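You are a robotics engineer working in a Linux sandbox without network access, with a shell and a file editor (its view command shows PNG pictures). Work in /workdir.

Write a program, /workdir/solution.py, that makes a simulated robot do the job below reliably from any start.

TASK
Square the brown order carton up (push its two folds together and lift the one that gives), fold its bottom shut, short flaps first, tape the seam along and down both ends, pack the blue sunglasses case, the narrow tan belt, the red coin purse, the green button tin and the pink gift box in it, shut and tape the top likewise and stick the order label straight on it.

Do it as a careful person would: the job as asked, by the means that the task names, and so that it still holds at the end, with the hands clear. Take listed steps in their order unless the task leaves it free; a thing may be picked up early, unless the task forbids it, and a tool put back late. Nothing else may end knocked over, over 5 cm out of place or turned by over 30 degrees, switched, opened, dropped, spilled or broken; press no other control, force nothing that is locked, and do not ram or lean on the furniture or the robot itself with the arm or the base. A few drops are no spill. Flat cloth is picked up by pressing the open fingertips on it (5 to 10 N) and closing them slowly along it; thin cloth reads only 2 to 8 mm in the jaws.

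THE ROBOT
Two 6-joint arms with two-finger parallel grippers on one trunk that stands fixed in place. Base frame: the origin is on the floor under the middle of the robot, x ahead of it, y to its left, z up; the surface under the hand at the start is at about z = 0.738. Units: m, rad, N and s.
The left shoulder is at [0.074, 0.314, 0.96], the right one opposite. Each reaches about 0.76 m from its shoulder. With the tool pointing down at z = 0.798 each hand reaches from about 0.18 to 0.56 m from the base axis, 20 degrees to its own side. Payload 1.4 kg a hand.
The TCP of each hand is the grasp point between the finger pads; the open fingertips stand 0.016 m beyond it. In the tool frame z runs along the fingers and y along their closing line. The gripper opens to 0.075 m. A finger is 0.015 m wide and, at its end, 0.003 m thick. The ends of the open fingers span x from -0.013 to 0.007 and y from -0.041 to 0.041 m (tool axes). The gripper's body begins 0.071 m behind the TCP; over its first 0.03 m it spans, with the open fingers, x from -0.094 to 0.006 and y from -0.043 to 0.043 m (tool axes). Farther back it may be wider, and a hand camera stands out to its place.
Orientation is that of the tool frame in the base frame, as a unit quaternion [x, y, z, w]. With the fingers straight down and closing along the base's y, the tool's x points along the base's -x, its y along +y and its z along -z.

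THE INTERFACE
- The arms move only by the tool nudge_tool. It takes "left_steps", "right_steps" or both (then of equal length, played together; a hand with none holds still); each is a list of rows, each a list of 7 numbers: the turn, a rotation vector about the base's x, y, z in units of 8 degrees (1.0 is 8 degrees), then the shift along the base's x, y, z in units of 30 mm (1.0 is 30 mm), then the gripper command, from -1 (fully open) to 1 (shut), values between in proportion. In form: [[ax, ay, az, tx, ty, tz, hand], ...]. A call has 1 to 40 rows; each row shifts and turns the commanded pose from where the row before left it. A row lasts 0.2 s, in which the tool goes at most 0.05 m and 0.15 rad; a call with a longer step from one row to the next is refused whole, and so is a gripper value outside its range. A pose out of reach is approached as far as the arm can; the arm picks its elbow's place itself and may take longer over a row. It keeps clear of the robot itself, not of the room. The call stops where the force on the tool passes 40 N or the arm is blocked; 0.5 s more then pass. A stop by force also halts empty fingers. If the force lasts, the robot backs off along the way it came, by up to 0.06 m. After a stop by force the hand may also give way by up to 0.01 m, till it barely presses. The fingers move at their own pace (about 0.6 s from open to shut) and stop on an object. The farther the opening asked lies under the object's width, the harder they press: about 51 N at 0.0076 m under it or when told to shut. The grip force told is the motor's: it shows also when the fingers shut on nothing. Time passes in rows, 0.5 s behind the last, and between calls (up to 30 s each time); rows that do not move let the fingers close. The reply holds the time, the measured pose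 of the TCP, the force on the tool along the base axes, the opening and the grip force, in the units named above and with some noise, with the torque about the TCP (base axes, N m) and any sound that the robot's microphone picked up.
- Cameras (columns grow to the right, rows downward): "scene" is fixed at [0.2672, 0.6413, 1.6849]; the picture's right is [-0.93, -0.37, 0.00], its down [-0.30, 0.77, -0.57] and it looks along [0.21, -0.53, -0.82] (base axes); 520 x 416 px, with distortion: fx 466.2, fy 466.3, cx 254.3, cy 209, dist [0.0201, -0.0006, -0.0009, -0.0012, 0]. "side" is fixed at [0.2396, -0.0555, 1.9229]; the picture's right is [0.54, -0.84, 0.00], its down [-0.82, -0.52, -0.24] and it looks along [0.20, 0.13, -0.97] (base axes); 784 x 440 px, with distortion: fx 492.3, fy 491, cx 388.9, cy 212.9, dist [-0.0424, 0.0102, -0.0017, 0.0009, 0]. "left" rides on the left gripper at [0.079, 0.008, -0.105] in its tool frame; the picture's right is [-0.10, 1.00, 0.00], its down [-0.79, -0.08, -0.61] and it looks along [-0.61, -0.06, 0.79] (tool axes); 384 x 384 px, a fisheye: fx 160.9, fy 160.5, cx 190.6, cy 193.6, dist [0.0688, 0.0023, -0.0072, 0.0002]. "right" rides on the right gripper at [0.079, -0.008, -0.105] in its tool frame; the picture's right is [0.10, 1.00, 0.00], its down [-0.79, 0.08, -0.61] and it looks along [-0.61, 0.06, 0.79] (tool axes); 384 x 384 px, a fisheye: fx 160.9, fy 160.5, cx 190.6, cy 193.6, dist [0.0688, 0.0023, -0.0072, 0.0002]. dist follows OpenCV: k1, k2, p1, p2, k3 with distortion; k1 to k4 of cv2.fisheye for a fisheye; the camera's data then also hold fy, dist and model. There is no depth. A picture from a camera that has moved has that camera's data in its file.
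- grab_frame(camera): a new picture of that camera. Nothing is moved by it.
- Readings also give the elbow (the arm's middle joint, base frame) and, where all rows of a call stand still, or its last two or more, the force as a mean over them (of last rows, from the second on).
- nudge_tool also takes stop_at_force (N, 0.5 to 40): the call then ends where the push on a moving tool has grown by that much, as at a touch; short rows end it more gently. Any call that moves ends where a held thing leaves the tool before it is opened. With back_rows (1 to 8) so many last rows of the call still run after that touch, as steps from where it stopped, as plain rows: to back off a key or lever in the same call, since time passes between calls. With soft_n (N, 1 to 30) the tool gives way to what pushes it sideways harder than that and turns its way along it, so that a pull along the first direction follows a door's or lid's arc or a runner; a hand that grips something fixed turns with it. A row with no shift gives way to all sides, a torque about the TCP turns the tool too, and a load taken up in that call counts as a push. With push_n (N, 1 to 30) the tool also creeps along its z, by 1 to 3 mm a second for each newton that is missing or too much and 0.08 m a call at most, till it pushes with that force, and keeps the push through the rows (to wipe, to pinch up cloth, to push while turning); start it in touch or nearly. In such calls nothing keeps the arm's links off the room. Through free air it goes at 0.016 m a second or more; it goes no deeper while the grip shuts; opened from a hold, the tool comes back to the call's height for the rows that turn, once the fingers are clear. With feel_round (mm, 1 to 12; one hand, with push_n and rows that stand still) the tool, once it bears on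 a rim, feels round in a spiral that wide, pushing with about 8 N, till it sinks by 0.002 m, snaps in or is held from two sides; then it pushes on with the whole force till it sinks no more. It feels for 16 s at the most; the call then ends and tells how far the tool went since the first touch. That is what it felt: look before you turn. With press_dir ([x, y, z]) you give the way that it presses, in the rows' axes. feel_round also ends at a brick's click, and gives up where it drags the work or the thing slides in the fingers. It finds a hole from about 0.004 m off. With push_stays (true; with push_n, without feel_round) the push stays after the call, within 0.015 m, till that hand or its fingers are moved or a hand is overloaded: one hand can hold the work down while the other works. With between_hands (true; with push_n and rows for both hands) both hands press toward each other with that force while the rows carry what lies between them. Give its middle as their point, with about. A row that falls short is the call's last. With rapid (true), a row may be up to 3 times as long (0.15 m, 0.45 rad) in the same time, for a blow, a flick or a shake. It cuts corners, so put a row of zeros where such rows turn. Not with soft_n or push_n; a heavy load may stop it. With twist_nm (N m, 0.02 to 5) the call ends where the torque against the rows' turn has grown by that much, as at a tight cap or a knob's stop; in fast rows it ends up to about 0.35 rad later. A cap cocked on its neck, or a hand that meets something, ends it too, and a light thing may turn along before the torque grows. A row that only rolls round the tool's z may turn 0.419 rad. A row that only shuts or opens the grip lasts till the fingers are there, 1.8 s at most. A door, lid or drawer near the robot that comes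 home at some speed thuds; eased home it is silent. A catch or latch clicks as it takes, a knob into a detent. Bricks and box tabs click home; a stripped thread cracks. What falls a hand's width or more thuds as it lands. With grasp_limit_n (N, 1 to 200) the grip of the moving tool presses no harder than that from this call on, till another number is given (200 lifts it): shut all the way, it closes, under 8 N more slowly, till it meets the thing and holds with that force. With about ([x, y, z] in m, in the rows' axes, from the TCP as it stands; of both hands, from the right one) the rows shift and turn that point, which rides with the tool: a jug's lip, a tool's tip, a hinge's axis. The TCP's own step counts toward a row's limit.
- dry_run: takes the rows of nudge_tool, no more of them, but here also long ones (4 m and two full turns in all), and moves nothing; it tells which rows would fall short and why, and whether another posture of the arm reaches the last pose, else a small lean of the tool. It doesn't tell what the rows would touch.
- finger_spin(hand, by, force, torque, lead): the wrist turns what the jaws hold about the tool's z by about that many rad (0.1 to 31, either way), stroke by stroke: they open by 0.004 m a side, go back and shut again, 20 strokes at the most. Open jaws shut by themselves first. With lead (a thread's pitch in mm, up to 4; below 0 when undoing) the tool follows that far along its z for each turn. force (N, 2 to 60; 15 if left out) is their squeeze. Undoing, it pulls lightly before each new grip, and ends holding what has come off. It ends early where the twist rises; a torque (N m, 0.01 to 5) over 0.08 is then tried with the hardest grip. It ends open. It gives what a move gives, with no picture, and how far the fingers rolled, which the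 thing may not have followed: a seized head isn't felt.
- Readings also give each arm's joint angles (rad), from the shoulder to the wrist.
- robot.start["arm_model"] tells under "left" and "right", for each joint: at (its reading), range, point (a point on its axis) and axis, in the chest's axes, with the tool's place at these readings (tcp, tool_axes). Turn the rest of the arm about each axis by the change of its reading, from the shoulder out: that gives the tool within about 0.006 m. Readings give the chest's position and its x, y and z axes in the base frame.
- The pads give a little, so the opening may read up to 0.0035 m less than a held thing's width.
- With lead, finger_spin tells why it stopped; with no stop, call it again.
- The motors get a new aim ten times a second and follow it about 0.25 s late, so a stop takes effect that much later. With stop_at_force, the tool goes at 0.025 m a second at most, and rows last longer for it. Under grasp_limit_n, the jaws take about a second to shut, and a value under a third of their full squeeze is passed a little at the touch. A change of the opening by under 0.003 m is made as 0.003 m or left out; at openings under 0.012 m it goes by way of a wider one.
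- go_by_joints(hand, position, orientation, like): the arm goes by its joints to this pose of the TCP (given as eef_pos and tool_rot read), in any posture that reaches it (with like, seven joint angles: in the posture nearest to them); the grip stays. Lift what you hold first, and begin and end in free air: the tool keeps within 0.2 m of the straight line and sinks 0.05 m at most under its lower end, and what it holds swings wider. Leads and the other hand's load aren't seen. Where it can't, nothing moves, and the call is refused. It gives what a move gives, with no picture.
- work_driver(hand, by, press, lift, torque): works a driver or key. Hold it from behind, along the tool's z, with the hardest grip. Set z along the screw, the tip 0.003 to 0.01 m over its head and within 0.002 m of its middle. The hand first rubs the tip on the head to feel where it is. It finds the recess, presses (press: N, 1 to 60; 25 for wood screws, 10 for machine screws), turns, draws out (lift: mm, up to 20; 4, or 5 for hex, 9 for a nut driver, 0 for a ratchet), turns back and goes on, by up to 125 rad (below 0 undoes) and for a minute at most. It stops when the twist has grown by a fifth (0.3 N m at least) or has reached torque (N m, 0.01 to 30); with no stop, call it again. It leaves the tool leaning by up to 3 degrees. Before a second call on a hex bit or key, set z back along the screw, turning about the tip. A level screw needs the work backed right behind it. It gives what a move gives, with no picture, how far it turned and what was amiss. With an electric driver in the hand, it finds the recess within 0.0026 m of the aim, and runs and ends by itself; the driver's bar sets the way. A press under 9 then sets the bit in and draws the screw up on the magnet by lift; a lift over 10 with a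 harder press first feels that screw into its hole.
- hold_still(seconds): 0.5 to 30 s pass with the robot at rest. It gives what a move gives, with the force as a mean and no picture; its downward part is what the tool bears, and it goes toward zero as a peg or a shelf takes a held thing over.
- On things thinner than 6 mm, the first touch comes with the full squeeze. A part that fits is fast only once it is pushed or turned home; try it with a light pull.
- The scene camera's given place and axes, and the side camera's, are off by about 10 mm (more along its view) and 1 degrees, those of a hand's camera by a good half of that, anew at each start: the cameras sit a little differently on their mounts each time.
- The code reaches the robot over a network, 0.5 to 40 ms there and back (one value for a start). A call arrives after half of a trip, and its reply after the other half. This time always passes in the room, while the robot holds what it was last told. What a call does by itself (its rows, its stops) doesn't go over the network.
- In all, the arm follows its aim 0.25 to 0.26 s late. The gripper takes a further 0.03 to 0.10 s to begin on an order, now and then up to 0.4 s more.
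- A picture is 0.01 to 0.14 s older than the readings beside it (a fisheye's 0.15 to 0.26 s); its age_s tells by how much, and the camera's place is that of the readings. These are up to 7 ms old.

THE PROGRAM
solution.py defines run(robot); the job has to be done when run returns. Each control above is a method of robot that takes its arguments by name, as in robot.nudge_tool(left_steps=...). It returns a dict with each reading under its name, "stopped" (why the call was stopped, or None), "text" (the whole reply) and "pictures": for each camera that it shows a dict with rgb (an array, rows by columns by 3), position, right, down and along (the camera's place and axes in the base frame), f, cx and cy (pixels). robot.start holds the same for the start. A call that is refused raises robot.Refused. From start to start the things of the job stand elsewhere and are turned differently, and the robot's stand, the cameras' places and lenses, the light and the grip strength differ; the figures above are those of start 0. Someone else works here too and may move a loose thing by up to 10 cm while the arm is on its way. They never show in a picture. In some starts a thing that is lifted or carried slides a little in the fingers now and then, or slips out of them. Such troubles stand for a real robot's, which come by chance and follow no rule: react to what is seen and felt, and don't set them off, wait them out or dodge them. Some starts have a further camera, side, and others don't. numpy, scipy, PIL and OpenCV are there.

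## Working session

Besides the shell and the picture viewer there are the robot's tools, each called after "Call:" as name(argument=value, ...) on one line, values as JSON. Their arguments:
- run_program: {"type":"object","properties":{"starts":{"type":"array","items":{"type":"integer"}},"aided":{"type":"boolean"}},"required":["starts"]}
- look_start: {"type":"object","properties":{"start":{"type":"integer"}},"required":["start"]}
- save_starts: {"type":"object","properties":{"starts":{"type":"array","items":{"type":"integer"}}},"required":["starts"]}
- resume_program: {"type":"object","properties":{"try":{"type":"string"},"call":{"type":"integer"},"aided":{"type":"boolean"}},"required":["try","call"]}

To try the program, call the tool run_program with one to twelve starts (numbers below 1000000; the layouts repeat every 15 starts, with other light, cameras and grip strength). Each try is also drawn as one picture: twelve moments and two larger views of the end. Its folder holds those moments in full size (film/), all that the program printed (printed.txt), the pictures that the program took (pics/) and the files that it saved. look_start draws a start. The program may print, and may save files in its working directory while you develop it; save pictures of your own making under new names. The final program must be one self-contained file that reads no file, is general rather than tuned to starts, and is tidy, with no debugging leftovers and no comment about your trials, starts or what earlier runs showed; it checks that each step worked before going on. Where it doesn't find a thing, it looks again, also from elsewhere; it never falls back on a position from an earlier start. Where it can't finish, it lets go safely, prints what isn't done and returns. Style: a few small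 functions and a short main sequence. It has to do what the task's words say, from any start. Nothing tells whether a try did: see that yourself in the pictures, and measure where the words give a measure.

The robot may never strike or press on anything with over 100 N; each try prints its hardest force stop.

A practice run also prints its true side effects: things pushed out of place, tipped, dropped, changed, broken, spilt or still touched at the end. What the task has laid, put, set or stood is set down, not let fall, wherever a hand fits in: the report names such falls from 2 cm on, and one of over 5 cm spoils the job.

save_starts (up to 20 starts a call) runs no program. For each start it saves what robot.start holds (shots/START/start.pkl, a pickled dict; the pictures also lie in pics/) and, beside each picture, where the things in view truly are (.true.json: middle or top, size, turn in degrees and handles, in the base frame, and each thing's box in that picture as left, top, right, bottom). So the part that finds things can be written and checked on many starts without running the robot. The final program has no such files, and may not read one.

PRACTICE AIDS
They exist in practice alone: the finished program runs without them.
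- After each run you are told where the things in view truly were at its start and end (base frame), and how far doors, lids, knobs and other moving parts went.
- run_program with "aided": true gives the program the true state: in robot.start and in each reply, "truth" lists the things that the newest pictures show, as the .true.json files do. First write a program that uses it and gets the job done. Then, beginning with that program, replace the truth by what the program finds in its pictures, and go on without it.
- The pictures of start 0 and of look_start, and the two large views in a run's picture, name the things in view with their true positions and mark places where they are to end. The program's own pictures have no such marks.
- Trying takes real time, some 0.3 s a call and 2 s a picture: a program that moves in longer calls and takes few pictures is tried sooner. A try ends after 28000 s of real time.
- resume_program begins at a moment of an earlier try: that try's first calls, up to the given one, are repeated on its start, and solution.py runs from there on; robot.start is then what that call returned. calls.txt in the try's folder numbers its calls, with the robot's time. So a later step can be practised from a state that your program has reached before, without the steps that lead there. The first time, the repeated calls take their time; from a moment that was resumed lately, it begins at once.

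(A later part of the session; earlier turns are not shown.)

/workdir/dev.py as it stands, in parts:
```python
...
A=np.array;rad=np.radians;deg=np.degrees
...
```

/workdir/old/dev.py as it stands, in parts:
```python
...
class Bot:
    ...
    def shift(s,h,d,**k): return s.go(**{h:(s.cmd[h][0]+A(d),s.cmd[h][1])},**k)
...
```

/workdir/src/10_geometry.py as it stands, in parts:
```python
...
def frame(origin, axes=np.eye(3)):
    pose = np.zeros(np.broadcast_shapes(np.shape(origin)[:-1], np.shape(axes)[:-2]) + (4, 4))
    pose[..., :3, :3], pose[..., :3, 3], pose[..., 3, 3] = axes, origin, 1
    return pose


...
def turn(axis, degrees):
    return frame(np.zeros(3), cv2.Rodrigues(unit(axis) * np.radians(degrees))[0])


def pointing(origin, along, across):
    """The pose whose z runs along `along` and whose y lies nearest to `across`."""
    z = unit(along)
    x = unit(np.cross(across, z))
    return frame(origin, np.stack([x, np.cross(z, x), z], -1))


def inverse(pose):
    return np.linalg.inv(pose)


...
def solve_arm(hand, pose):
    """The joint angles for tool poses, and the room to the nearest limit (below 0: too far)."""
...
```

View /workdir/tmp/a.png

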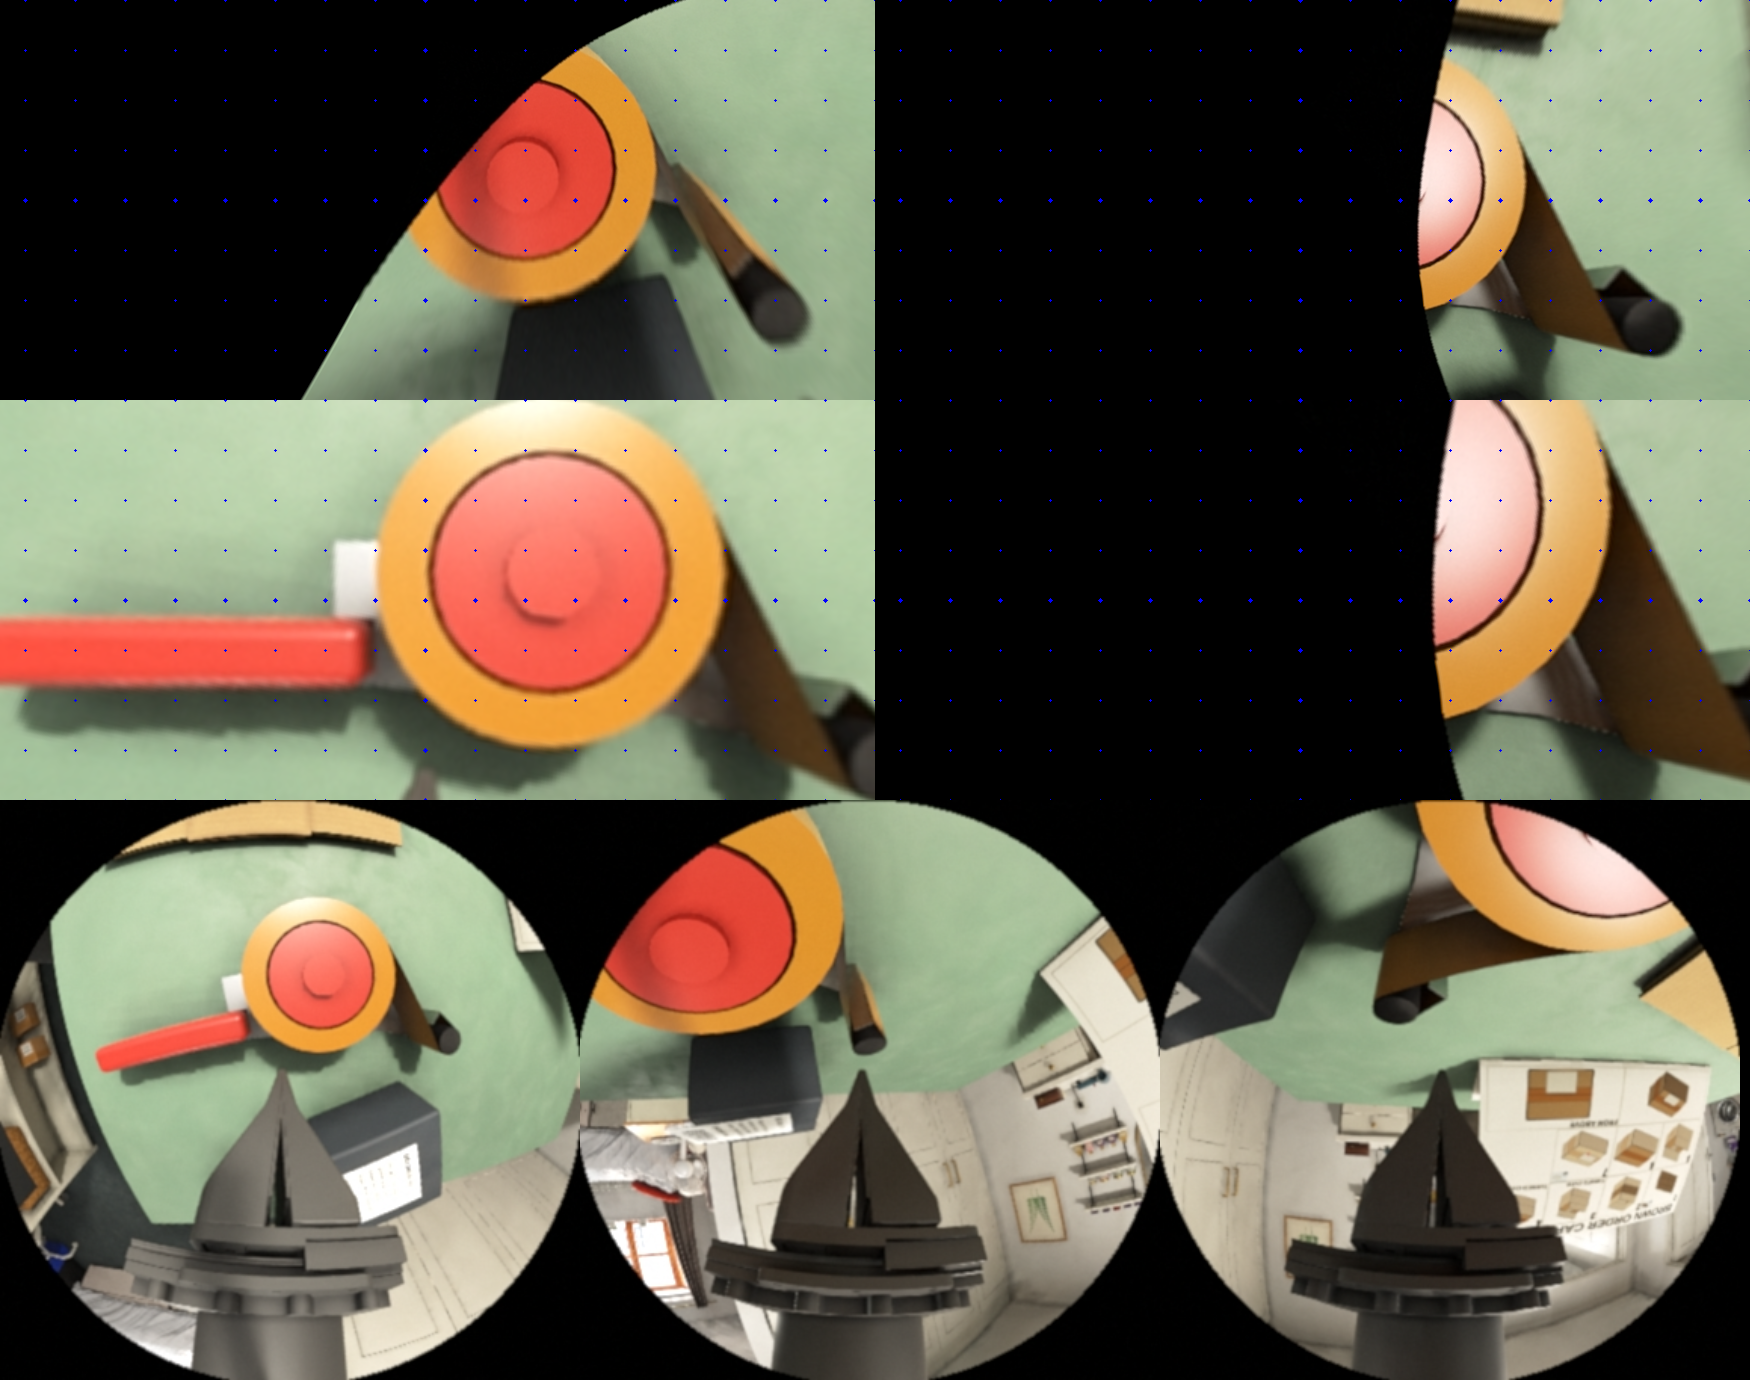

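```bash
cd /workdir; cat > tmp/s.py <<'E'
import sys; sys.path.insert(0,'/workdir')
from dev import *
ROLLER=shift(.1415,-.05,0)
def gun_at(s,z,lam):
    # carton frame: x travel, z up ; gun X down, -Y travel
    R=frame([s,0,z],np.stack([-Z,-X,np.cross(-Z,-X)],-1))
    return shift(s,0,z)@turn(Y,lam)@shift(-s,0,-z)@R@inverse(ROLLER)
def path(top): return A([gun_at(*a) for a in((-.16,top-.05,-5),(-.132,top,0),(0,top+.012,0),(.12,top+.012,50),(.135,top-.05,55),(.14,top-.05,10))])
P=np.vstack([path(.74+.105),path(.74+.187)])
for rev in(0,1):
  for beta in(0,25,45):
    g=shift(-.05,-.017,0)@turn(Y,-beta)@pointing([0,0,0],-Z,Y)@turn(Z,180*rev)
    print('rev',rev,'beta',beta,'pick',[solve_arm(RIGHT,frame([x,y,.77])@g)[1].round(2).item() for x,y in((.33,-.38),(.39,-.26),(.5,-.18),(.56,-.3))])
    for cx,cy in((.33,0),(.42,0),(.42,-.1),(.42,.1),(.5,0),(.5,-.08)):
        r=[(solve_arm(RIGHT,shift(cx,cy)@turn(Z,psi)@P@g)[1].min(),psi) for psi in range(-180,180,15)]
        print('   ',cx,cy,' '.join('%d:%.2f'%(p,m) for m,p in r if m>-0.05))
E
python3 tmp/s.py
```

```text
rev 0 beta 0 pick [0.75, 0.95, 0.69, 0.5]
    0.33 0 
    0.42 0 
    0.42 -0.1 
    0.42 0.1 
    0.5 0 
    0.5 -0.08 
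rev 0 beta 25 pick [0.35, 0.49, 1.04, 1.28]
    0.33 0 
    0.42 0 
    0.42 -0.1 
    0.42 0.1 
    0.5 0 
    0.5 -0.08 
rev 0 beta 45 pick [0.06, 0.15, 0.68, 0.87]
    0.33 0 
    0.42 0 
    0.42 -0.1 
    0.42 0.1 
    0.5 0 
    0.5 -0.08 
rev 1 beta 0 pick [-0.58, -0.99, -0.79, -1.04]
    0.33 0 105:0.07 120:0.28 135:0.34 150:0.12
    0.42 0 105:0.38 120:0.45 135:0.32 150:0.09
    0.42 -0.1 90:0.14 105:0.38 120:0.29 135:0.07
    0.42 0.1 120:0.21 135:0.59 150:0.35 165:0.12
    0.5 0 105:0.17 120:0.57 135:0.36 150:0.13
    0.5 -0.08 90:0.09 105:0.46 120:0.39 135:0.16
rev 1 beta 25 pick [-0.41, -0.96, -0.76, -1.04]
    0.33 0 135:0.31 150:0.42 165:0.53
    0.42 0 120:0.01 135:0.47 150:0.41
    0.42 -0.1 105:0.03 120:0.35 135:0.47 150:0.29
    0.42 0.1 135:-0.01 150:0.19
    0.5 0 135:0.31
    0.5 -0.08 120:0.48 135:0.28
rev 1 beta 45 pick [-0.32, -0.96, -0.79, -1.04]
    0.33 0 150:0.31
    0.42 0 
    0.42 -0.1 135:0.08
    0.42 0.1 
    0.5 0 
    0.5 -0.08 
```

```bash
cd /workdir; cat > tmp/s2.py <<'E'
exec(open('tmp/s.py').read().split('P=np')[0])
for top in(.105,.187):
  P=path(.74+top)
  for beta in(-30,-15,15,30,45,60):
    g=shift(-.05,-.017,0)@turn(Y,-beta)@pointing([0,0,0],-Z,Y)
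    print('top',top,'beta',beta,'pick',[solve_arm(RIGHT,frame([x,y,.77])@g)[1].round(2).item() for x,y in((.33,-.38),(.39,-.26),(.5,-.18),(.56,-.3))])
    for cx,cy in((.33,0),(.42,0),(.42,-.1),(.42,.1),(.5,0),(.5,-.08)):
        r=[(solve_arm(RIGHT,shift(cx,cy)@turn(Z,psi)@P@g)[1].min(),psi) for psi in range(0,360,10)]
        if max(r)[0]>-.05:print('   ',cx,cy,' '.join('%d:%.2f'%(p,m) for m,p in r if m>-0.05))
print('reverse pick by gun yaw')
for beta in(-15,0,15,30):
  g=shift(-.05,-.017,0)@turn(Y,-beta)@pointing([0,0,0],-Z,-Y)
  for x,y in((.33,-.38),(.39,-.26),(.5,-.18),(.56,-.3)):
    ok=[a for a in range(-120,121,5) if solve_arm(RIGHT,frame([x,y,.77])@turn(Z,a)@g)[1]>0.03]
    print(beta,x,y,max([a for a in ok if a<0],default=None),min([a for a in ok if a>0],default=None))
E
python3 tmp/s2.py
```

```text
top 0.105 beta -30 pick [0.5, 0.33, -0.38, -1.24]
top 0.105 beta -15 pick [0.79, 0.66, 0.24, -0.35]
top 0.105 beta 15 pick [0.51, 0.67, 1.11, 0.99]
top 0.105 beta 30 pick [0.27, 0.4, 0.95, 1.17]
top 0.105 beta 45 pick [0.06, 0.15, 0.68, 0.87]
top 0.105 beta 60 pick [-0.08, -0.12, 0.49, 0.58]
top 0.187 beta -30 pick [0.5, 0.33, -0.38, -1.24]
top 0.187 beta -15 pick [0.79, 0.66, 0.24, -0.35]
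top 0.187 beta 15 pick [0.51, 0.67, 1.11, 0.99]
top 0.187 beta 30 pick [0.27, 0.4, 0.95, 1.17]
top 0.187 beta 45 pick [0.06, 0.15, 0.68, 0.87]
top 0.187 beta 60 pick [-0.08, -0.12, 0.49, 0.58]
reverse pick by gun yaw
-15 0.33 -0.38 -75 40
-15 0.39 -0.26 -55 65
-15 0.5 -0.18 -45 75
-15 0.56 -0.3 -65 60
0 0.33 -0.38 -65 30
0 0.39 -0.26 -45 55
0 0.5 -0.18 -40 70
0 0.56 -0.3 -55 55
15 0.33 -0.38 -60 25
15 0.39 -0.26 -40 50
15 0.5 -0.18 -35 65
15 0.56 -0.3 -55 50
30 0.33 -0.38 -55 15
30 0.39 -0.26 -35 45
30 0.5 -0.18 -35 65
30 0.56 -0.3 -50 50
```

```bash
cd /workdir && ls && cat src/10_geometry.py src/20_camera.py
```

```text
__pycache__
dev.py
mont.py
old
pics
runs
shots
solution.py
src
start0
tmp
"""Sets up the order carton, packs it, tapes it and labels it, with two arms and their cameras.

Poses are 4 x 4 matrices in the base frame. Lengths are in metres; angles that are written out
are in degrees, joint angles in radians.
"""
import itertools

import cv2
import numpy as np
from scipy import ndimage, optimize, sparse
from scipy.spatial.transform import Rotation

LEFT, RIGHT = HANDS = ("left", "right")
SIDE = {LEFT: 1.0, RIGHT: -1.0}
X, Y, Z = np.eye(3)


class Trouble(Exception):
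    """A step has not worked."""


# ---------------------------------------------------------------- poses

def dot(a, b):
    return (a * b).sum(-1)


def norm(v):
    return np.linalg.norm(v, axis=-1)


def unit(v):
    v = np.asarray(v, float)
    return v / (norm(v)[..., None] + 1e-12)


def frame(origin, axes=np.eye(3)):
    pose = np.zeros(np.broadcast_shapes(np.shape(origin)[:-1], np.shape(axes)[:-2]) + (4, 4))
    pose[..., :3, :3], pose[..., :3, 3], pose[..., 3, 3] = axes, origin, 1
    return pose


def shift(x=0.0, y=0.0, z=0.0):
    return frame([x, y, z])


def twist(vector):
    """The pose that is shifted by the first three numbers and turned by the last three."""
    return frame(vector[..., :3], Rotation.from_rotvec(vector[..., 3:]).as_matrix())


def turn(axis, degrees):
    return frame(np.zeros(3), cv2.Rodrigues(unit(axis) * np.radians(degrees))[0])


def pointing(origin, along, across):
    """The pose whose z runs along `along` and whose y lies nearest to `across`."""
    z = unit(along)
    x = unit(np.cross(across, z))
    return frame(origin, np.stack([x, np.cross(z, x), z], -1))


def inverse(pose):
    return np.linalg.inv(pose)


def place(pose):
    return pose[..., :3, 3]


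def heading(pose):
    return np.degrees(np.arctan2(pose[1, 0], pose[0, 0]))


def apply(pose, points):
    return np.asarray(points, float) @ pose[:3, :3].T + pose[:3, 3]


def difference(start, end):
    """The shift and the rotation vector, in base axes, that lead from one pose to another."""
    spin = Rotation.from_matrix(end[..., :3, :3] @ start[..., :3, :3].swapaxes(-1, -2))
    return np.concatenate([place(end) - place(start), spin.as_rotvec()], -1)


def blend(start, end, count):
    """So many even steps from one pose to another."""
    steps = twist(difference(start, end) * np.arange(1, count + 1)[:, None] / count)
    return frame(place(start) + place(steps), steps[:, :3, :3] @ start[:3, :3])


# ---------------------------------------------------------------- the arm

LOW = np.array([-2.583, -1.536, 0.035, -1.536, 0.035, -2.059])
HIGH = np.array([3.019, 2.059, 3.054, 1.536, 3.107, 2.059])
UPPER_ARM, FOREARM, ELBOW_KINK, WRIST, HAND, CRANK = 0.264, 0.2522, 0.2402, 0.0739, 0.1663, 0.044
WIDE = 0.075
FINGERTIP = shift(-0.003, 0, 0.016)


def arm_base(hand):
    return np.array([0.06, 0.3 * SIDE[hand], 0.96])


def arm_plane(bearing):
    outward = np.stack([np.cos(bearing), np.sin(bearing), 0 * bearing], -1)
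    return outward, np.cross(Z, outward)


def mix(angle, first, second):
    return np.cos(angle)[..., None] * first + np.sin(angle)[..., None] * second


def arm_links(hand, joints):
    """The places of shoulder, elbow and both wrist joints, and the tool's pose."""
    q, side = np.moveaxis(np.asarray(joints, float), -1, 0), SIDE[hand]
    outward, normal = arm_plane(-side * q[0])
    pitch = q[1] + q[2] + q[3]
    shoulder = arm_base(hand) + 0.02 * outward
    elbow = shoulder + UPPER_ARM * mix(q[1], Z, outward)
    bend = elbow + FOREARM * mix(q[1] + q[2] - ELBOW_KINK, Z, outward)
    wrist = bend + WRIST * mix(pitch, Z, outward)
    z = mix(side * (q[4] - np.pi / 2), mix(pitch, Z, outward), normal)
    unrolled = mix(pitch, outward, -Z)
    x = mix(-side * q[5], unrolled, np.cross(z, unrolled))
    tool = frame(wrist + HAND * z + CRANK * x, np.stack([x, np.cross(z, x), z], -1))
    return shoulder, elbow, bend, wrist, tool


def tool_pose(hand, joints):
    return arm_links(hand, joints)[-1]


def solve_arm(hand, pose):
    """The joint angles for tool poses, and the room to the nearest limit (below 0: too far)."""
    side, x, z = SIDE[hand], pose[..., :3, 0], pose[..., :3, 2]
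    wrist = place(pose) - HAND * z - CRANK * x - arm_base(hand)
    bearing = np.arctan2(wrist[..., 1], wrist[..., 0])
    outward, normal = arm_plane(bearing)
    pitch = (np.arctan2(dot(z, outward), z[..., 2]) + 0.5) % (2 * np.pi) - 0.5
    far = dot(wrist, outward) - 0.02 - WRIST * np.sin(pitch)
    high = wrist[..., 2] - WRIST * np.cos(pitch)
    stretch = (far ** 2 + high ** 2 - UPPER_ARM ** 2 - FOREARM ** 2) / (2 * UPPER_ARM * FOREARM)
    bend = np.arccos(np.clip(stretch, -1, 1))
    lean = np.arctan2(far, high) - np.arctan2(FOREARM * np.sin(bend),
                                              UPPER_ARM + FOREARM * np.cos(bend))
    unrolled = mix(pitch, outward, -Z)
    roll = np.arctan2(dot(x, np.cross(z, unrolled)), dot(x, unrolled))
    swing = np.arcsin(np.clip(dot(z, normal), -1, 1))
    joints = np.stack([-side * bearing, lean, bend + ELBOW_KINK, pitch - lean - bend - ELBOW_KINK,
                       np.pi / 2 + side * swing, -side * roll], -1)
    room = np.minimum(joints - LOW, HIGH - joints).min(-1)
    return joints, np.minimum(room, 2 * (0.98 - stretch))


# ---------------------------------------------------------------- the hand cameras

TIP_CORNERS = np.array([[0.007, -0.0387, 0.014], [0.007, 0.0387, 0.014]])
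JOINT_PLAY = np.radians([0.3, 0.3, 0.3, 0.35, 0.4, 0.5])
HAND_OUTLINE = np.array([[0.014, 0.008, 0.02], [0.005, 0.04, -0.05], [-0.03, 0.05, -0.075],
                         [-0.015, 0.01, -0.1], [-0.015, 0.0, -0.2]])


class View:
    """A picture of a hand's fisheye camera, with the best known pose of that camera."""

    def __init__(self, hand, picture, joints, gap):
        self.hand, self.joints, self.gap, self.rgb = hand, joints, gap, picture["rgb"]
        self.focal = np.array([picture["f"], picture["fy"]])
        self.centre = np.array([picture["cx"], picture["cy"]])
        self.angles = np.linspace(0, 1.6, 400)
        self.radii = self.angles * np.polyval([*picture["dist"][::-1], 1], self.angles ** 2)
        self.pose = pointing(picture["position"], picture["along"], picture["down"])
        self.mount = inverse(tool_pose(hand, joints)) @ self.pose

    @property
    def tool(self):
        return self.pose @ inverse(self.mount)

    def pixels(self, points):
        local = apply(inverse(self.pose), points)
        angle = np.arctan2(norm(local[..., :2]), local[..., 2])
        radius = np.interp(angle, self.angles, self.radii)
        return unit(local[..., :2]) * radius[..., None] * self.focal + self.centre

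    def bearings(self, pixels):
        """The unit rays through pixels, in the camera's axes."""
        flat = (pixels - self.centre) / self.focal
        angle = np.interp(norm(flat), self.radii, self.angles)[..., None]
        return np.concatenate([unit(flat) * np.sin(angle), np.cos(angle)], -1)

    def clear_mask(self):
        """The pixels that show the room, not the hand or the rim of the lens."""
        mask = np.zeros(self.rgb.shape[:2], np.uint8)
        half = len(mask) // 2
        cv2.circle(mask, (half, half), half - 7, 1, -1)
        edge = HAND_OUTLINE + np.outer([self.gap, self.gap, WIDE, WIDE, WIDE], Y) / 2
        outline = self.pixels(apply(self.tool, np.vstack([edge, edge[::-1] * [1, -1, 1]])))
        return cv2.fillPoly(mask, [outline.round().astype(np.int32)], 0)

    def find_features(self):
        grey = cv2.cvtColor(self.rgb, cv2.COLOR_RGB2GRAY)
        finder = cv2.SIFT_create(1200, contrastThreshold=0.015)
        spots, looks = finder.detectAndCompute(grey, self.clear_mask())
        if len(spots) < 2:
            self.rays, self.looks = np.tile(Z, (2, 1)), np.zeros((2, 128), np.float32)
            return
        self.rays = self.bearings(np.array([spot.pt for spot in spots]) - 0.25)
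        self.looks = np.sqrt(looks / looks.sum(1, keepdims=True))


def match_features(views, pairs):
    """For every feature that a pair of views shares: both view numbers and both rays."""
    found = []
    for i, j in pairs:
        if norm(place(views[i].pose) - place(views[j].pose)) < 0.04:
            continue
        alike = views[i].looks @ views[j].looks.T
        best = alike.argmax(1)
        second, first = np.partition(alike, -2, axis=1)[:, -2:].T
        good = (1 - first < 0.6 * (1 - second)) & (alike.argmax(0)[best] == np.arange(len(best)))
        found.append((np.full(good.sum(), i), np.full(good.sum(), j),
                      views[i].rays[good], views[j].rays[best[good]]))
    return [np.concatenate(column) for column in zip(*found)]


def ray_misses(poses, matches):
    """By what angle each matched pair of rays fails to meet, and its slopes over both poses."""
    i, j, ray_i, ray_j = matches
    a, b = dot(poses[i, :3, :3], ray_i[:, None]), dot(poses[j, :3, :3], ray_j[:, None])
    base = place(poses)[j] - place(poses)[i]
    off_a, off_b = (base - ray * dot(ray, base)[:, None] for ray in (a, b))
    scale = np.hypot(norm(off_a), norm(off_b))[:, None]
    miss = dot(base, np.cross(a, b) / scale)
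    moved = np.cross(a, b) - miss[:, None] * (off_a + off_b) / scale
    slopes = np.hstack([-moved, np.cross(a, np.cross(b, base)),
                        moved, np.cross(b, np.cross(base, a))]) / scale
    columns = np.hstack([6 * k[:, None] + np.arange(6) for k in (i, j)])
    return miss, sparse.csr_matrix((slopes.ravel(), columns.ravel(), 12 * np.arange(len(i) + 1)),
                                   shape=(len(i), 6 * len(poses)))


def adjust(poses_of, spread, matches, coarsest):
    """The likeliest values (of the given spread) whose camera poses make matched rays meet."""
    values, nudges = np.zeros(len(spread)), 1e-5 * np.eye(len(spread))
    for tolerance in [*np.geomspace(coarsest, 0.002, 10), *[0.002] * 6]:
        poses = poses_of(values)
        miss, slopes = ray_misses(poses, matches)
        weight = 1 / (1 + (miss / tolerance) ** 2) / (2 * tolerance)
        slopes = sparse.diags(weight) @ slopes
        chain = np.array([difference(poses, poses_of(values + d)).ravel() for d in nudges]) / 1e-5
        values -= np.linalg.solve(chain @ (slopes.T @ slopes) @ chain.T + np.diag(spread ** -2),
                                  chain @ (slopes.T @ (miss * weight)) + values / spread ** 2)
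    return values, int((abs(miss) < 0.004).sum())


def find_mount(views):
    """Where the camera sits on the hand, from the open fingertips that all its pictures share."""
    view, zoom = views[0], 4
    grey = np.percentile([cv2.cvtColor(v.rgb, cv2.COLOR_RGB2GRAY) for v in views], 60, axis=0)
    grey = cv2.resize(grey, None, fx=zoom, fy=zoom, interpolation=cv2.INTER_CUBIC)
    tips = []
    for u, v in (view.pixels(apply(view.tool, TIP_CORNERS)) * zoom).astype(int) - 110:
        patch = grey[v:v + 260, u:u + 220]
        dark = patch < (np.percentile(patch, 2) + np.percentile(patch, 60)) / 2
        blobs, _ = ndimage.label(dark)
        rows, columns = np.nonzero(blobs == blobs[-1, patch[-1].argmin()])
        tips.append([u + columns[rows < rows.min() + 6].mean(), v + rows.min() - 0.5])
    rays = view.bearings((np.array(tips) + 0.5) / zoom - 0.5) @ view.mount[:3, :3].T
    rays /= np.hypot(rays[:, 0], rays[:, 2])[:, None]
    seen = rays * np.ptp(TIP_CORNERS[:, 1]) / np.ptp(rays[:, 1])
    return frame((TIP_CORNERS - seen).mean(0), view.mount[:3, :3])


def calibrate(views):
    """Puts the views in their true poses; returns each arm's joint offsets and camera mount."""
    own = {hand: [v for v in views if v.hand == hand] for hand in HANDS}
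    views = own[LEFT] + own[RIGHT]
    seat = {hand: find_mount(own[hand]) for hand in HANDS}
    pivot = frame(TIP_CORNERS.mean(0))

    def unpack(values):
        for hand, rows in zip(HANDS, values.reshape(2, -1, 6)):
            mount = pivot @ twist(rows[1]) @ inverse(pivot) @ seat[hand]
            joints = np.array([v.joints for v in own[hand]]) + rows[0] + rows[2:]
            yield rows[0], mount, tool_pose(hand, joints) @ mount

    spread = np.tile(np.r_[[0.03] * 6, [0.0005] * 3, [0.008] * 3,
                           np.tile(JOINT_PLAY, len(own[LEFT]))], 2)
    matches = match_features(views, itertools.combinations(range(len(views)), 2))
    values, support = adjust(lambda v: np.vstack([poses for _, _, poses in unpack(v)]),
                             spread, matches, 0.06)
    if support < 500:
        raise Trouble("the cameras see too little to find their true places")
    offsets, mounts = {}, {}
    for hand, (offsets[hand], mounts[hand], poses) in zip(HANDS, unpack(values)):
        for view, view.pose in zip(own[hand], poses):
            view.mount = mounts[hand]
    return offsets, mounts


def locate(view, offsets, references):
    """Puts a view in its true pose, by the features that it shares with known views."""
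    known = np.array([v.pose for v in references])

    def poses_of(play):
        joints = view.joints + offsets + play
        return np.vstack([known, [tool_pose(view.hand, joints) @ view.mount]])

    view.pose = poses_of(0)[-1]
    count = len(references)
    matches = match_features([*references, view], [(count, j) for j in range(count)])
    play, view.support = adjust(poses_of, 2 * JOINT_PLAY, matches, 0.02)
    play *= view.support > 40
    view.pose = poses_of(play)[-1]
    return play
```

```bash
cd /workdir && cat src/30_rig.py dev.py solution.py mont.py; ls runs
```

```text
# ---------------------------------------------------------------- moving the robot

class Rig:
    """Both arms, moved by true tool poses rather than by what the motors read."""

    def __init__(self, robot):
        self.robot, self.reading = robot, robot.start
        self.sent = {hand: self.motor_pose(hand) for hand in HANDS}
        self.pose = dict(self.sent)
        self.opening = dict.fromkeys(HANDS, WIDE)
        self.offsets = {hand: np.zeros(6) for hand in HANDS}
        self.slack = {hand: np.zeros(6) for hand in HANDS}
        self.mounts, self.references = {}, []

    def joints(self, hand):
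        return np.delete(self.reading[hand + "_joint angles"], 2)

    def motor_pose(self, hand):
        return frame(self.reading[hand + "_eef_pos"], tool_pose(hand, self.joints(hand))[:3, :3])

    def felt_pose(self, hand):
        joints = solve_arm(hand, self.motor_pose(hand))[0]
        return tool_pose(hand, joints + self.offsets[hand] + self.slack[hand])

    def force(self, hand):
        return np.array(self.reading[hand + "_wrist_force"])

    def gap(self, hand):
        return self.reading[hand + "_finger_gap"]

    def rows(self, hand, poses):
        joints = solve_arm(hand, poses)[0] - self.offsets[hand] - self.slack[hand]
        sent = tool_pose(hand, np.clip(joints, LOW + 0.01, HIGH - 0.01))
        steps = difference(np.vstack([[self.sent[hand]], sent[:-1]]), sent)
        grip = np.full(len(sent), 1 - 2 * self.opening[hand] / WIDE)
        rows = np.column_stack([np.degrees(steps[:, 3:]) / 8, steps[:, :3] / 0.03, grip])
        return rows.tolist(), sent[-1]

    def play(self, paths, **options):
        """Goes through one pose a row. Returns why the robot stopped early, if it did."""
        for first in range(0, max(map(len, paths.values())), 40):
            part = {hand: np.array(path[first:first + 40]) for hand, path in paths.items()}
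            rows = {hand: self.rows(hand, part[hand]) for hand in part}
            steps = {hand + "_steps": rows[hand][0] for hand in part}
            self.reading = self.robot.nudge_tool(**steps, **options)
            for hand in part:
                self.sent[hand], self.pose[hand] = rows[hand][1], part[hand][-1]
                if "now the measured" in self.reading["text"]:
                    self.sent[hand], self.pose[hand] = self.motor_pose(hand), self.felt_pose(hand)
            if self.reading["stopped"]:
                return self.reading["stopped"]
        return None

    def move(self, ways, speed=0.15, spin=0.6, **options):
        """Moves the hands in step and in straight lines, each through its pose or poses."""
        ways = {hand: np.vstack([[self.pose[hand]], np.reshape(way, (-1, 4, 4))])
                for hand, way in ways.items()}
        legs = np.array([difference(way[:-1], way[1:]) for way in ways.values()])
        seconds = np.maximum(norm(legs[..., :3]) / speed, norm(legs[..., 3:]) / spin).max(0)
        counts = np.maximum(1, np.ceil(seconds / 0.2 - 0.05)).astype(int)
        return self.play({hand: np.vstack([blend(*leg) for leg in zip(way, way[1:], counts)])
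                          for hand, way in ways.items()}, **options)

    def swing(self, goals):
        """Moves the hands through free air, all joints turning evenly."""
        ends = {hand: solve_arm(hand, np.array([self.pose[hand], goal]))[0]
                for hand, goal in goals.items()}
        for hand in goals:
            self.slack[hand] = np.zeros(6)
        for count in itertools.count(3):
            paths = {hand: tool_pose(hand, np.linspace(*ends[hand], count)) for hand in ends}
            steps = np.array([difference(path[:-1], path[1:]) for path in paths.values()])
            if norm(steps[..., :3]).max() < 0.033 and norm(steps[..., 3:]).max() < 0.115:
                return self.play({hand: path[1:] for hand, path in paths.items()})

    def grip(self, openings, **options):
        self.opening.update(openings)
        self.play({hand: [self.pose[hand]] * 2 for hand in openings}, **options)

    def look(self, hand):
        """Takes a picture; once the cameras are calibrated, its pose is the true one."""
        picture = self.robot.grab_frame(camera=hand)["pictures"][hand]
        view = View(hand, picture, self.joints(hand), self.gap(hand))
        view.find_features()
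        if self.references:
            view.mount = self.mounts[hand]
            locate(view, self.offsets[hand], self.references)
        return view

    def true_up(self, hand):
        """Looks where a hand in free air truly is, so that its next moves allow for it."""
        view = self.look(hand)
        true, sent = solve_arm(hand, np.array([view.tool, self.sent[hand]]))[0]
        self.slack[hand] = true - sent - self.offsets[hand]
        return view


SURVEY = [((0.28, 0.52, 0.98), (0.7, 0.1, -1), 0), ((0.43, 0.50, 0.93), (0.9, 0.3, -1), 70),
          ((0.42, 0.38, 0.91), (0.5, -1.0, -1), 20), ((0.30, 0.30, 1.05), (1.0, -1.2, -0.8), -70),
          ((0.44, 0.28, 0.92), (1.0, 0.0, -1), -80), ((0.40, 0.17, 0.90), (0.4, -0.5, -1), -20),
          ((0.42, 0.15, 1.02), (1.0, -0.5, -0.6), 40), ((0.36, 0.25, 0.98), (0.9, 0.5, -1), 20)]


def survey(rig):
    """Looks over the table from many postures and calibrates arms and cameras on the pictures."""
    views = []
    for spot, along, roll in SURVEY:
        mirror = {hand: np.array([1, SIDE[hand], 1]) for hand in HANDS}
        rig.swing({hand: pointing(spot * mirror[hand], along * mirror[hand], Y)
                   @ turn(Z, roll * SIDE[hand]) for hand in HANDS})
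        views += [rig.look(hand) for hand in HANDS]
    rig.offsets, rig.mounts = calibrate(views)
    rig.references = views
    rig.pose = {hand: rig.felt_pose(hand) for hand in HANDS}


"""dev helpers: loads src/*.py into this namespace, wraps the robot to log truth and to checkpoint."""
import glob as _g, pickle, os, time, sys, copy
for _f in sorted(_g.glob('/workdir/src/[0-9]*.py')): exec(compile(open(_f).read(),_f,'exec'))
np.set_printoptions(precision=3,suppress=True,linewidth=200)
A=np.array;rad=np.radians;deg=np.degrees
class Spy:
    """stands in for robot: counts calls, keeps truth, prints unusual reply lines"""
    def __init__(s,robot,n=0):
        s.r=robot;s.start=robot.start;s.Refused=robot.Refused;s.n=n;s.T={};s.now={};s.took(robot.start,False)
    def took(s,r,show=True):
        if 'truth' in r:
            s.now={t['name'].replace('brown order carton ',''):t for t in r['truth']};s.T.update(s.now)
        extra=[l for l in r['text'].split('\n') if not l.startswith(('time','left_','right_','chest','stops so','taken')) and 'joints allow' not in l]
        if extra and show:print('  #',s.n,extra)
    def __getattr__(s,k):
        if k.startswith('__') or k=='r': raise AttributeError(k)
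        def f(**kw):
            s.n+=1;r=getattr(s.r,k)(**kw);s.took(r);return r
        return f
    def __getstate__(s): return dict(n=s.n,T=s.T)
VIEWS=[]
_look=Rig.look
def _look2(s,hand):
    v=_look(s,hand);v.truth=dict(s.robot.now);v.n=s.robot.n;v.sent=s.sent[hand];v.meant=s.pose[hand]
    os.makedirs('v',exist_ok=True);pickle.dump(v,open('v/%04d.pkl'%v.n,'wb'));cv2.imwrite('v/%04d.png'%v.n,v.rgb[...,::-1]);return v
Rig.look=_look2
def snap(rig,*cams):
    os.makedirs('v',exist_ok=True)
    for c in cams: cv2.imwrite('v/%04d.png'%(rig.robot.n+1),rig.robot.grab_frame(camera=c)['pictures'][c]['rgb'][...,::-1])
def ang(rig): return ' '.join(''.join(w[0] for w in k.split())+'=%d'%t['now'] for k,t in sorted(rig.robot.now.items()) if 'now' in t and abs(t['now'])>0.9 and k!='back wall')
def st(rig,tag,hands=HANDS):
    c=rig.robot.now.get('brown order carton',{})
    print(rig.robot.n,tag,*[f"{h[0].upper()} e{((place(rig.motor_pose(h))-place(rig.sent[h]))*1000).round().astype(int)} F{rig.force(h).round().astype(int)}" for h in hands],'|',ang(rig),c.get('centre',''),c.get('yaw',''),c.get('tilt',''),flush=True)
def save(rig,*more):
    pickle.dump((rig,*more),open('ck%d.pkl'%rig.robot.n,'wb'));print('CK',rig.robot.n)
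def load(run,n,robot=None):
    x=pickle.load(open(_g.glob(f'/workdir/runs/{run}*/ck{n}.pkl')[0],'rb'))
    if robot:
        T=x[0].robot.T;x[0].robot=Spy(robot,n);x[0].robot.T={**T,**x[0].robot.T}
    return x if len(x)>1 else x[0]
def view(run,n): return pickle.load(open(_g.glob(f'/workdir/runs/{run}*/v/{n:04d}.pkl')[0],'rb'))
def tip(T): return T@inverse(FINGERTIP)
def dmm(a,b): d=difference(a,b);return '%s %s'%((d[:3]*1000).round(1),deg(d[3:]).round(2))
_play=Rig.play
def _play2(s,paths,**o):
    for h,P in paths.items():
        q,m=solve_arm(h,A(P))
        if m.min()<0.02: print('!! reach',h,m.argmin(),len(P),m.min().round(2),q[m.argmin()])
    return _play(s,paths,**o)
Rig.play=_play2
def ortho(v,F,xr,yr,res=0.0005,grid=0.02):
    """picture of the plane z=0 of frame F; x to the right, y up"""
    x,y=np.meshgrid(np.arange(*xr,res),np.arange(yr[1],yr[0],-res))
    p=v.pixels(apply(F,np.stack([x,y,0*x],-1))).astype(np.float32)
    im=cv2.remap(v.rgb,p[...,0],p[...,1],cv2.INTER_CUBIC)
    if grid:
        for gx in np.arange(-1,1,grid):
            for gy in np.arange(-1,1,grid):
                cv2.circle(im,(int(round((gx-xr[0])/res)),int(round((yr[1]-gy)/res))),1 if min(abs(gx),abs(gy))>1e-6 else 2,(0,0,255),-1)
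    return im
def show(ims,cols=2):
    rows=[np.hstack(ims[i:i+cols]) for i in range(0,len(ims),cols)];W=max(r.shape[1] for r in rows)
    cv2.imwrite('/workdir/tmp/a.png',np.vstack([np.pad(r,((0,0),(0,W-r.shape[1]),(0,0))) for r in rows])[...,::-1])
import sys; sys.path.insert(0,'/workdir')
from dev import *
def run(robot):
    rig=load('008',25,robot)
    G=frame([0.488,-0.281,0.768])@turn(Z,3)
    def cam(p,at,up):
        best=None
        for r in range(0,360,15):
            T=G@pointing(p,A(at)-p,Y)@turn(Z,r)@turn(Y,15)@inverse(frame(place(rig.mounts[RIGHT])))
            m=solve_arm(RIGHT,T)[1]
            if m>0.05 and place(T@FINGERTIP)[2]>0.825 and (best is None or m>best[0]):best=(m,T)
        return best
    for p,at in(((0,0,.19),(0.01,0,0)),((.135,-.03,.17),(.14,-.03,0)),((.06,.07,.1),(.135,-.03,0)),((.10,-.12,.12),(.135,-.03,0)),((-.08,0,.17),(-.06,0,0)),((.04,-.04,.1),(.135,-.03,0.02))):
        b=cam(A(p),at,Y)
        if b: rig.swing({RIGHT:b[1]});v=rig.look(RIGHT);print(v.n,v.support)
    print(rig.robot.T.get('red tape gun'),rig.robot.T.get('label feeder'))
#!/usr/bin/env python3
"""mont.py [-c cols] [-h height] file[:x0,y0,x1,y1] ... -> tmp/a.png"""
import sys,cv2,numpy as np,os
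a=sys.argv[1:];cols=2;H=600
while a[0] in('-c','-h'):
    if a[0]=='-c':cols=int(a[1])
    else:H=int(a[1])
    a=a[2:]
ims=[]
for f in a:
    box=None
    if ':' in f: f,box=f.split(':');box=list(map(int,box.split(',')))
    im=cv2.imread(f)
    if box: im=im[box[1]:box[3],box[0]:box[2]]
    s=H/im.shape[0]
    im=cv2.resize(im,(int(im.shape[1]*s),H),interpolation=cv2.INTER_CUBIC if s>1 else cv2.INTER_AREA)
    cv2.putText(im,os.path.basename(f)[:-4],(3,14),0,0.5,(0,255,255),1)
    ims.append(im)
rows=[np.hstack(ims[i:i+cols]) for i in range(0,len(ims),cols)]
W=max(r.shape[1] for r in rows)
cv2.imwrite('/workdir/tmp/a.png',np.vstack([np.pad(r,((0,0),(0,W-r.shape[1]),(0,0))) for r in rows]))
002_start12
003_start12
004_start4
005_start13
005_start4
005_start8
008_start4
009_start4
010_start4
```

```bash
cd /workdir && python mont.py -c 2 -h 520 start0/pics/000_scene.png start0/pics/000_side.png start0/pics/000_left.png start0/pics/000_right.png; cat shots/4/pics/000_side.true.json | head -c 6000; ls runs/010_start4 runs/010_start4/v
```

```text
{"time_s": 0.0, "things": [{"name": "brown order carton", "centre": [0.511, 0.155, 0.741], "size": [0.24, 0.101, 0.004], "yaw": -95.0, "tilt": 0, "foot_top_z": [0.739, 0.743]}, {"name": "blue sunglasses case", "centre": [0.521, 0.509, 0.76], "size": [0.135, 0.048, 0.034], "yaw": -55.0, "tilt": 0, "foot_top_z": [0.743, 0.777], "box": [309, 109, 346, 131]}, {"name": "brown order carton inside", "top": [0.467, 0.159, 0.828], "size": [0.228, 0.158], "yaw": -95.0}, {"name": "narrow tan belt", "centre": [0.565, 0.595, 0.757], "size": [0.056, 0.056, 0.028], "yaw": -58.0, "tilt": 0, "foot_top_z": [0.743, 0.771], "box": [317, 91, 334, 107]}, {"name": "red coin purse", "centre": [0.47, 0.43, 0.755], "size": [0.072, 0.046, 0.024], "yaw": -53.0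, "tilt": 0, "foot_top_z": [0.743, 0.767], "box": [316, 136, 338, 152]}, {"name": "green button tin", "centre": [0.617, 0.51, 0.755], "size": [0.051, 0.051, 0.023], "yaw": -38.0, "tilt": 0, "foot_top_z": [0.743, 0.766], "box": [344, 101, 358, 116]}, {"name": "pink gift box", "centre": [0.419, 0.51, 0.758], "size": [0.048, 0.048, 0.03], "yaw": -64.0, "tilt": 0, "foot_top_z": [0.743, 0.774], "box": [293, 125, 313, 144]}, {"name": "order label", "centre": [0.549, -0.458, 0.814], "size": [0.076, 0.114, 0.0], "yaw": -74.0, "tilt": 0, "foot_top_z": [0.814, 0.815], "box": [495, 325, 542, 379]}, {"name": "brown order carton back bottom flap", "centre": [0.403, -0.006, 0.751], "handles": [[0.365, -0.042, 0.751]], "moves": "turns", "axis": [-0.08, -1.0, 0.0], "pivot": [0.446, -0.01, 0.751], "now": 0.0, "shut_open": [90.0, 0.0], "box": [357, 217, 412, 294]}, {"name": "brown order carton right bottom flap", "centre": [0.404, -0.041, 0.744], "handles": [[0.372, -0.011, 0.743]], "moves": "turns", "axis": [0.08, 1.0, -0.03], "pivot": [0.447, -0.045, 0.744], "now": -0.0, "shut_open": [90.0, 0.0]}, {"name": "brown order carton front bottom flap", "centre": [0.418, 0.163, 0.741], "handles": [[0.387, 0.205, 0.741]], "moves": "turns", "axis": [0.08, 1.0, 0.0], "pivot": [0.461, 0.16, 0.741], "now": 0.0, "shut_open": [90.0, 0.0], "box": [358, 216, 374, 244]}, {"name": "brown order carton back wall", "centre": [0.497, -0.014, 0.751], "moves": "turns", "axis": [-1.0, 0.08, 0.0], "pivot": [0.487, -0.133, 0.749], "now": 178.0, "shut_open": [90.0, 0.0], "box": [374, 202, 441, 281]}, {"name": "brown order carton left bottom flap", "centre": [0.425, 0.198, 0.748], "handles": [[0.388, 0.174, 0.749]], "moves": "turns", "axis": [-0.08, -1.0, 0.03], "pivot": [0.468, 0.194, 0.748], "now": 0.0, "shut_open":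 [90.0, 0.0], "box": [348, 176, 375, 223]}, {"name": "brown order carton left wall", "centre": [0.514, 0.19, 0.748], "moves": "turns", "axis": [-1.0, 0.08, 0.0], "pivot": [0.507, 0.106, 0.749], "now": 2.0, "shut_open": [90.0, 0.0], "box": [351, 164, 400, 216]}, {"name": "brown order carton back top flap", "centre": [0.59, -0.022, 0.751], "handles": [[0.625, -0.025, 0.751]], "moves": "turns", "axis": [0.08, 1.0, 0.0], "pivot": [0.547, -0.018, 0.751], "now": 0.0, "shut_open": [90.0, 0.0], "box": [403, 192, 464, 264]}, {"name": "cream picking tray", "centre": [0.519, 0.508, 0.745], "size": [0.21, 0.28, 0.012], "yaw": -58.0, "tilt": 0, "foot_top_z": [0.739, 0.751], "box": [285, 86, 370, 164]}]}runs/010_start4:
calls.txt
film
film.png
pics
printed.txt
solution.py
v

runs/010_start4/v:
0027.pkl
0027.png
0029.pkl
0029.png
0031.pkl
0031.png
```

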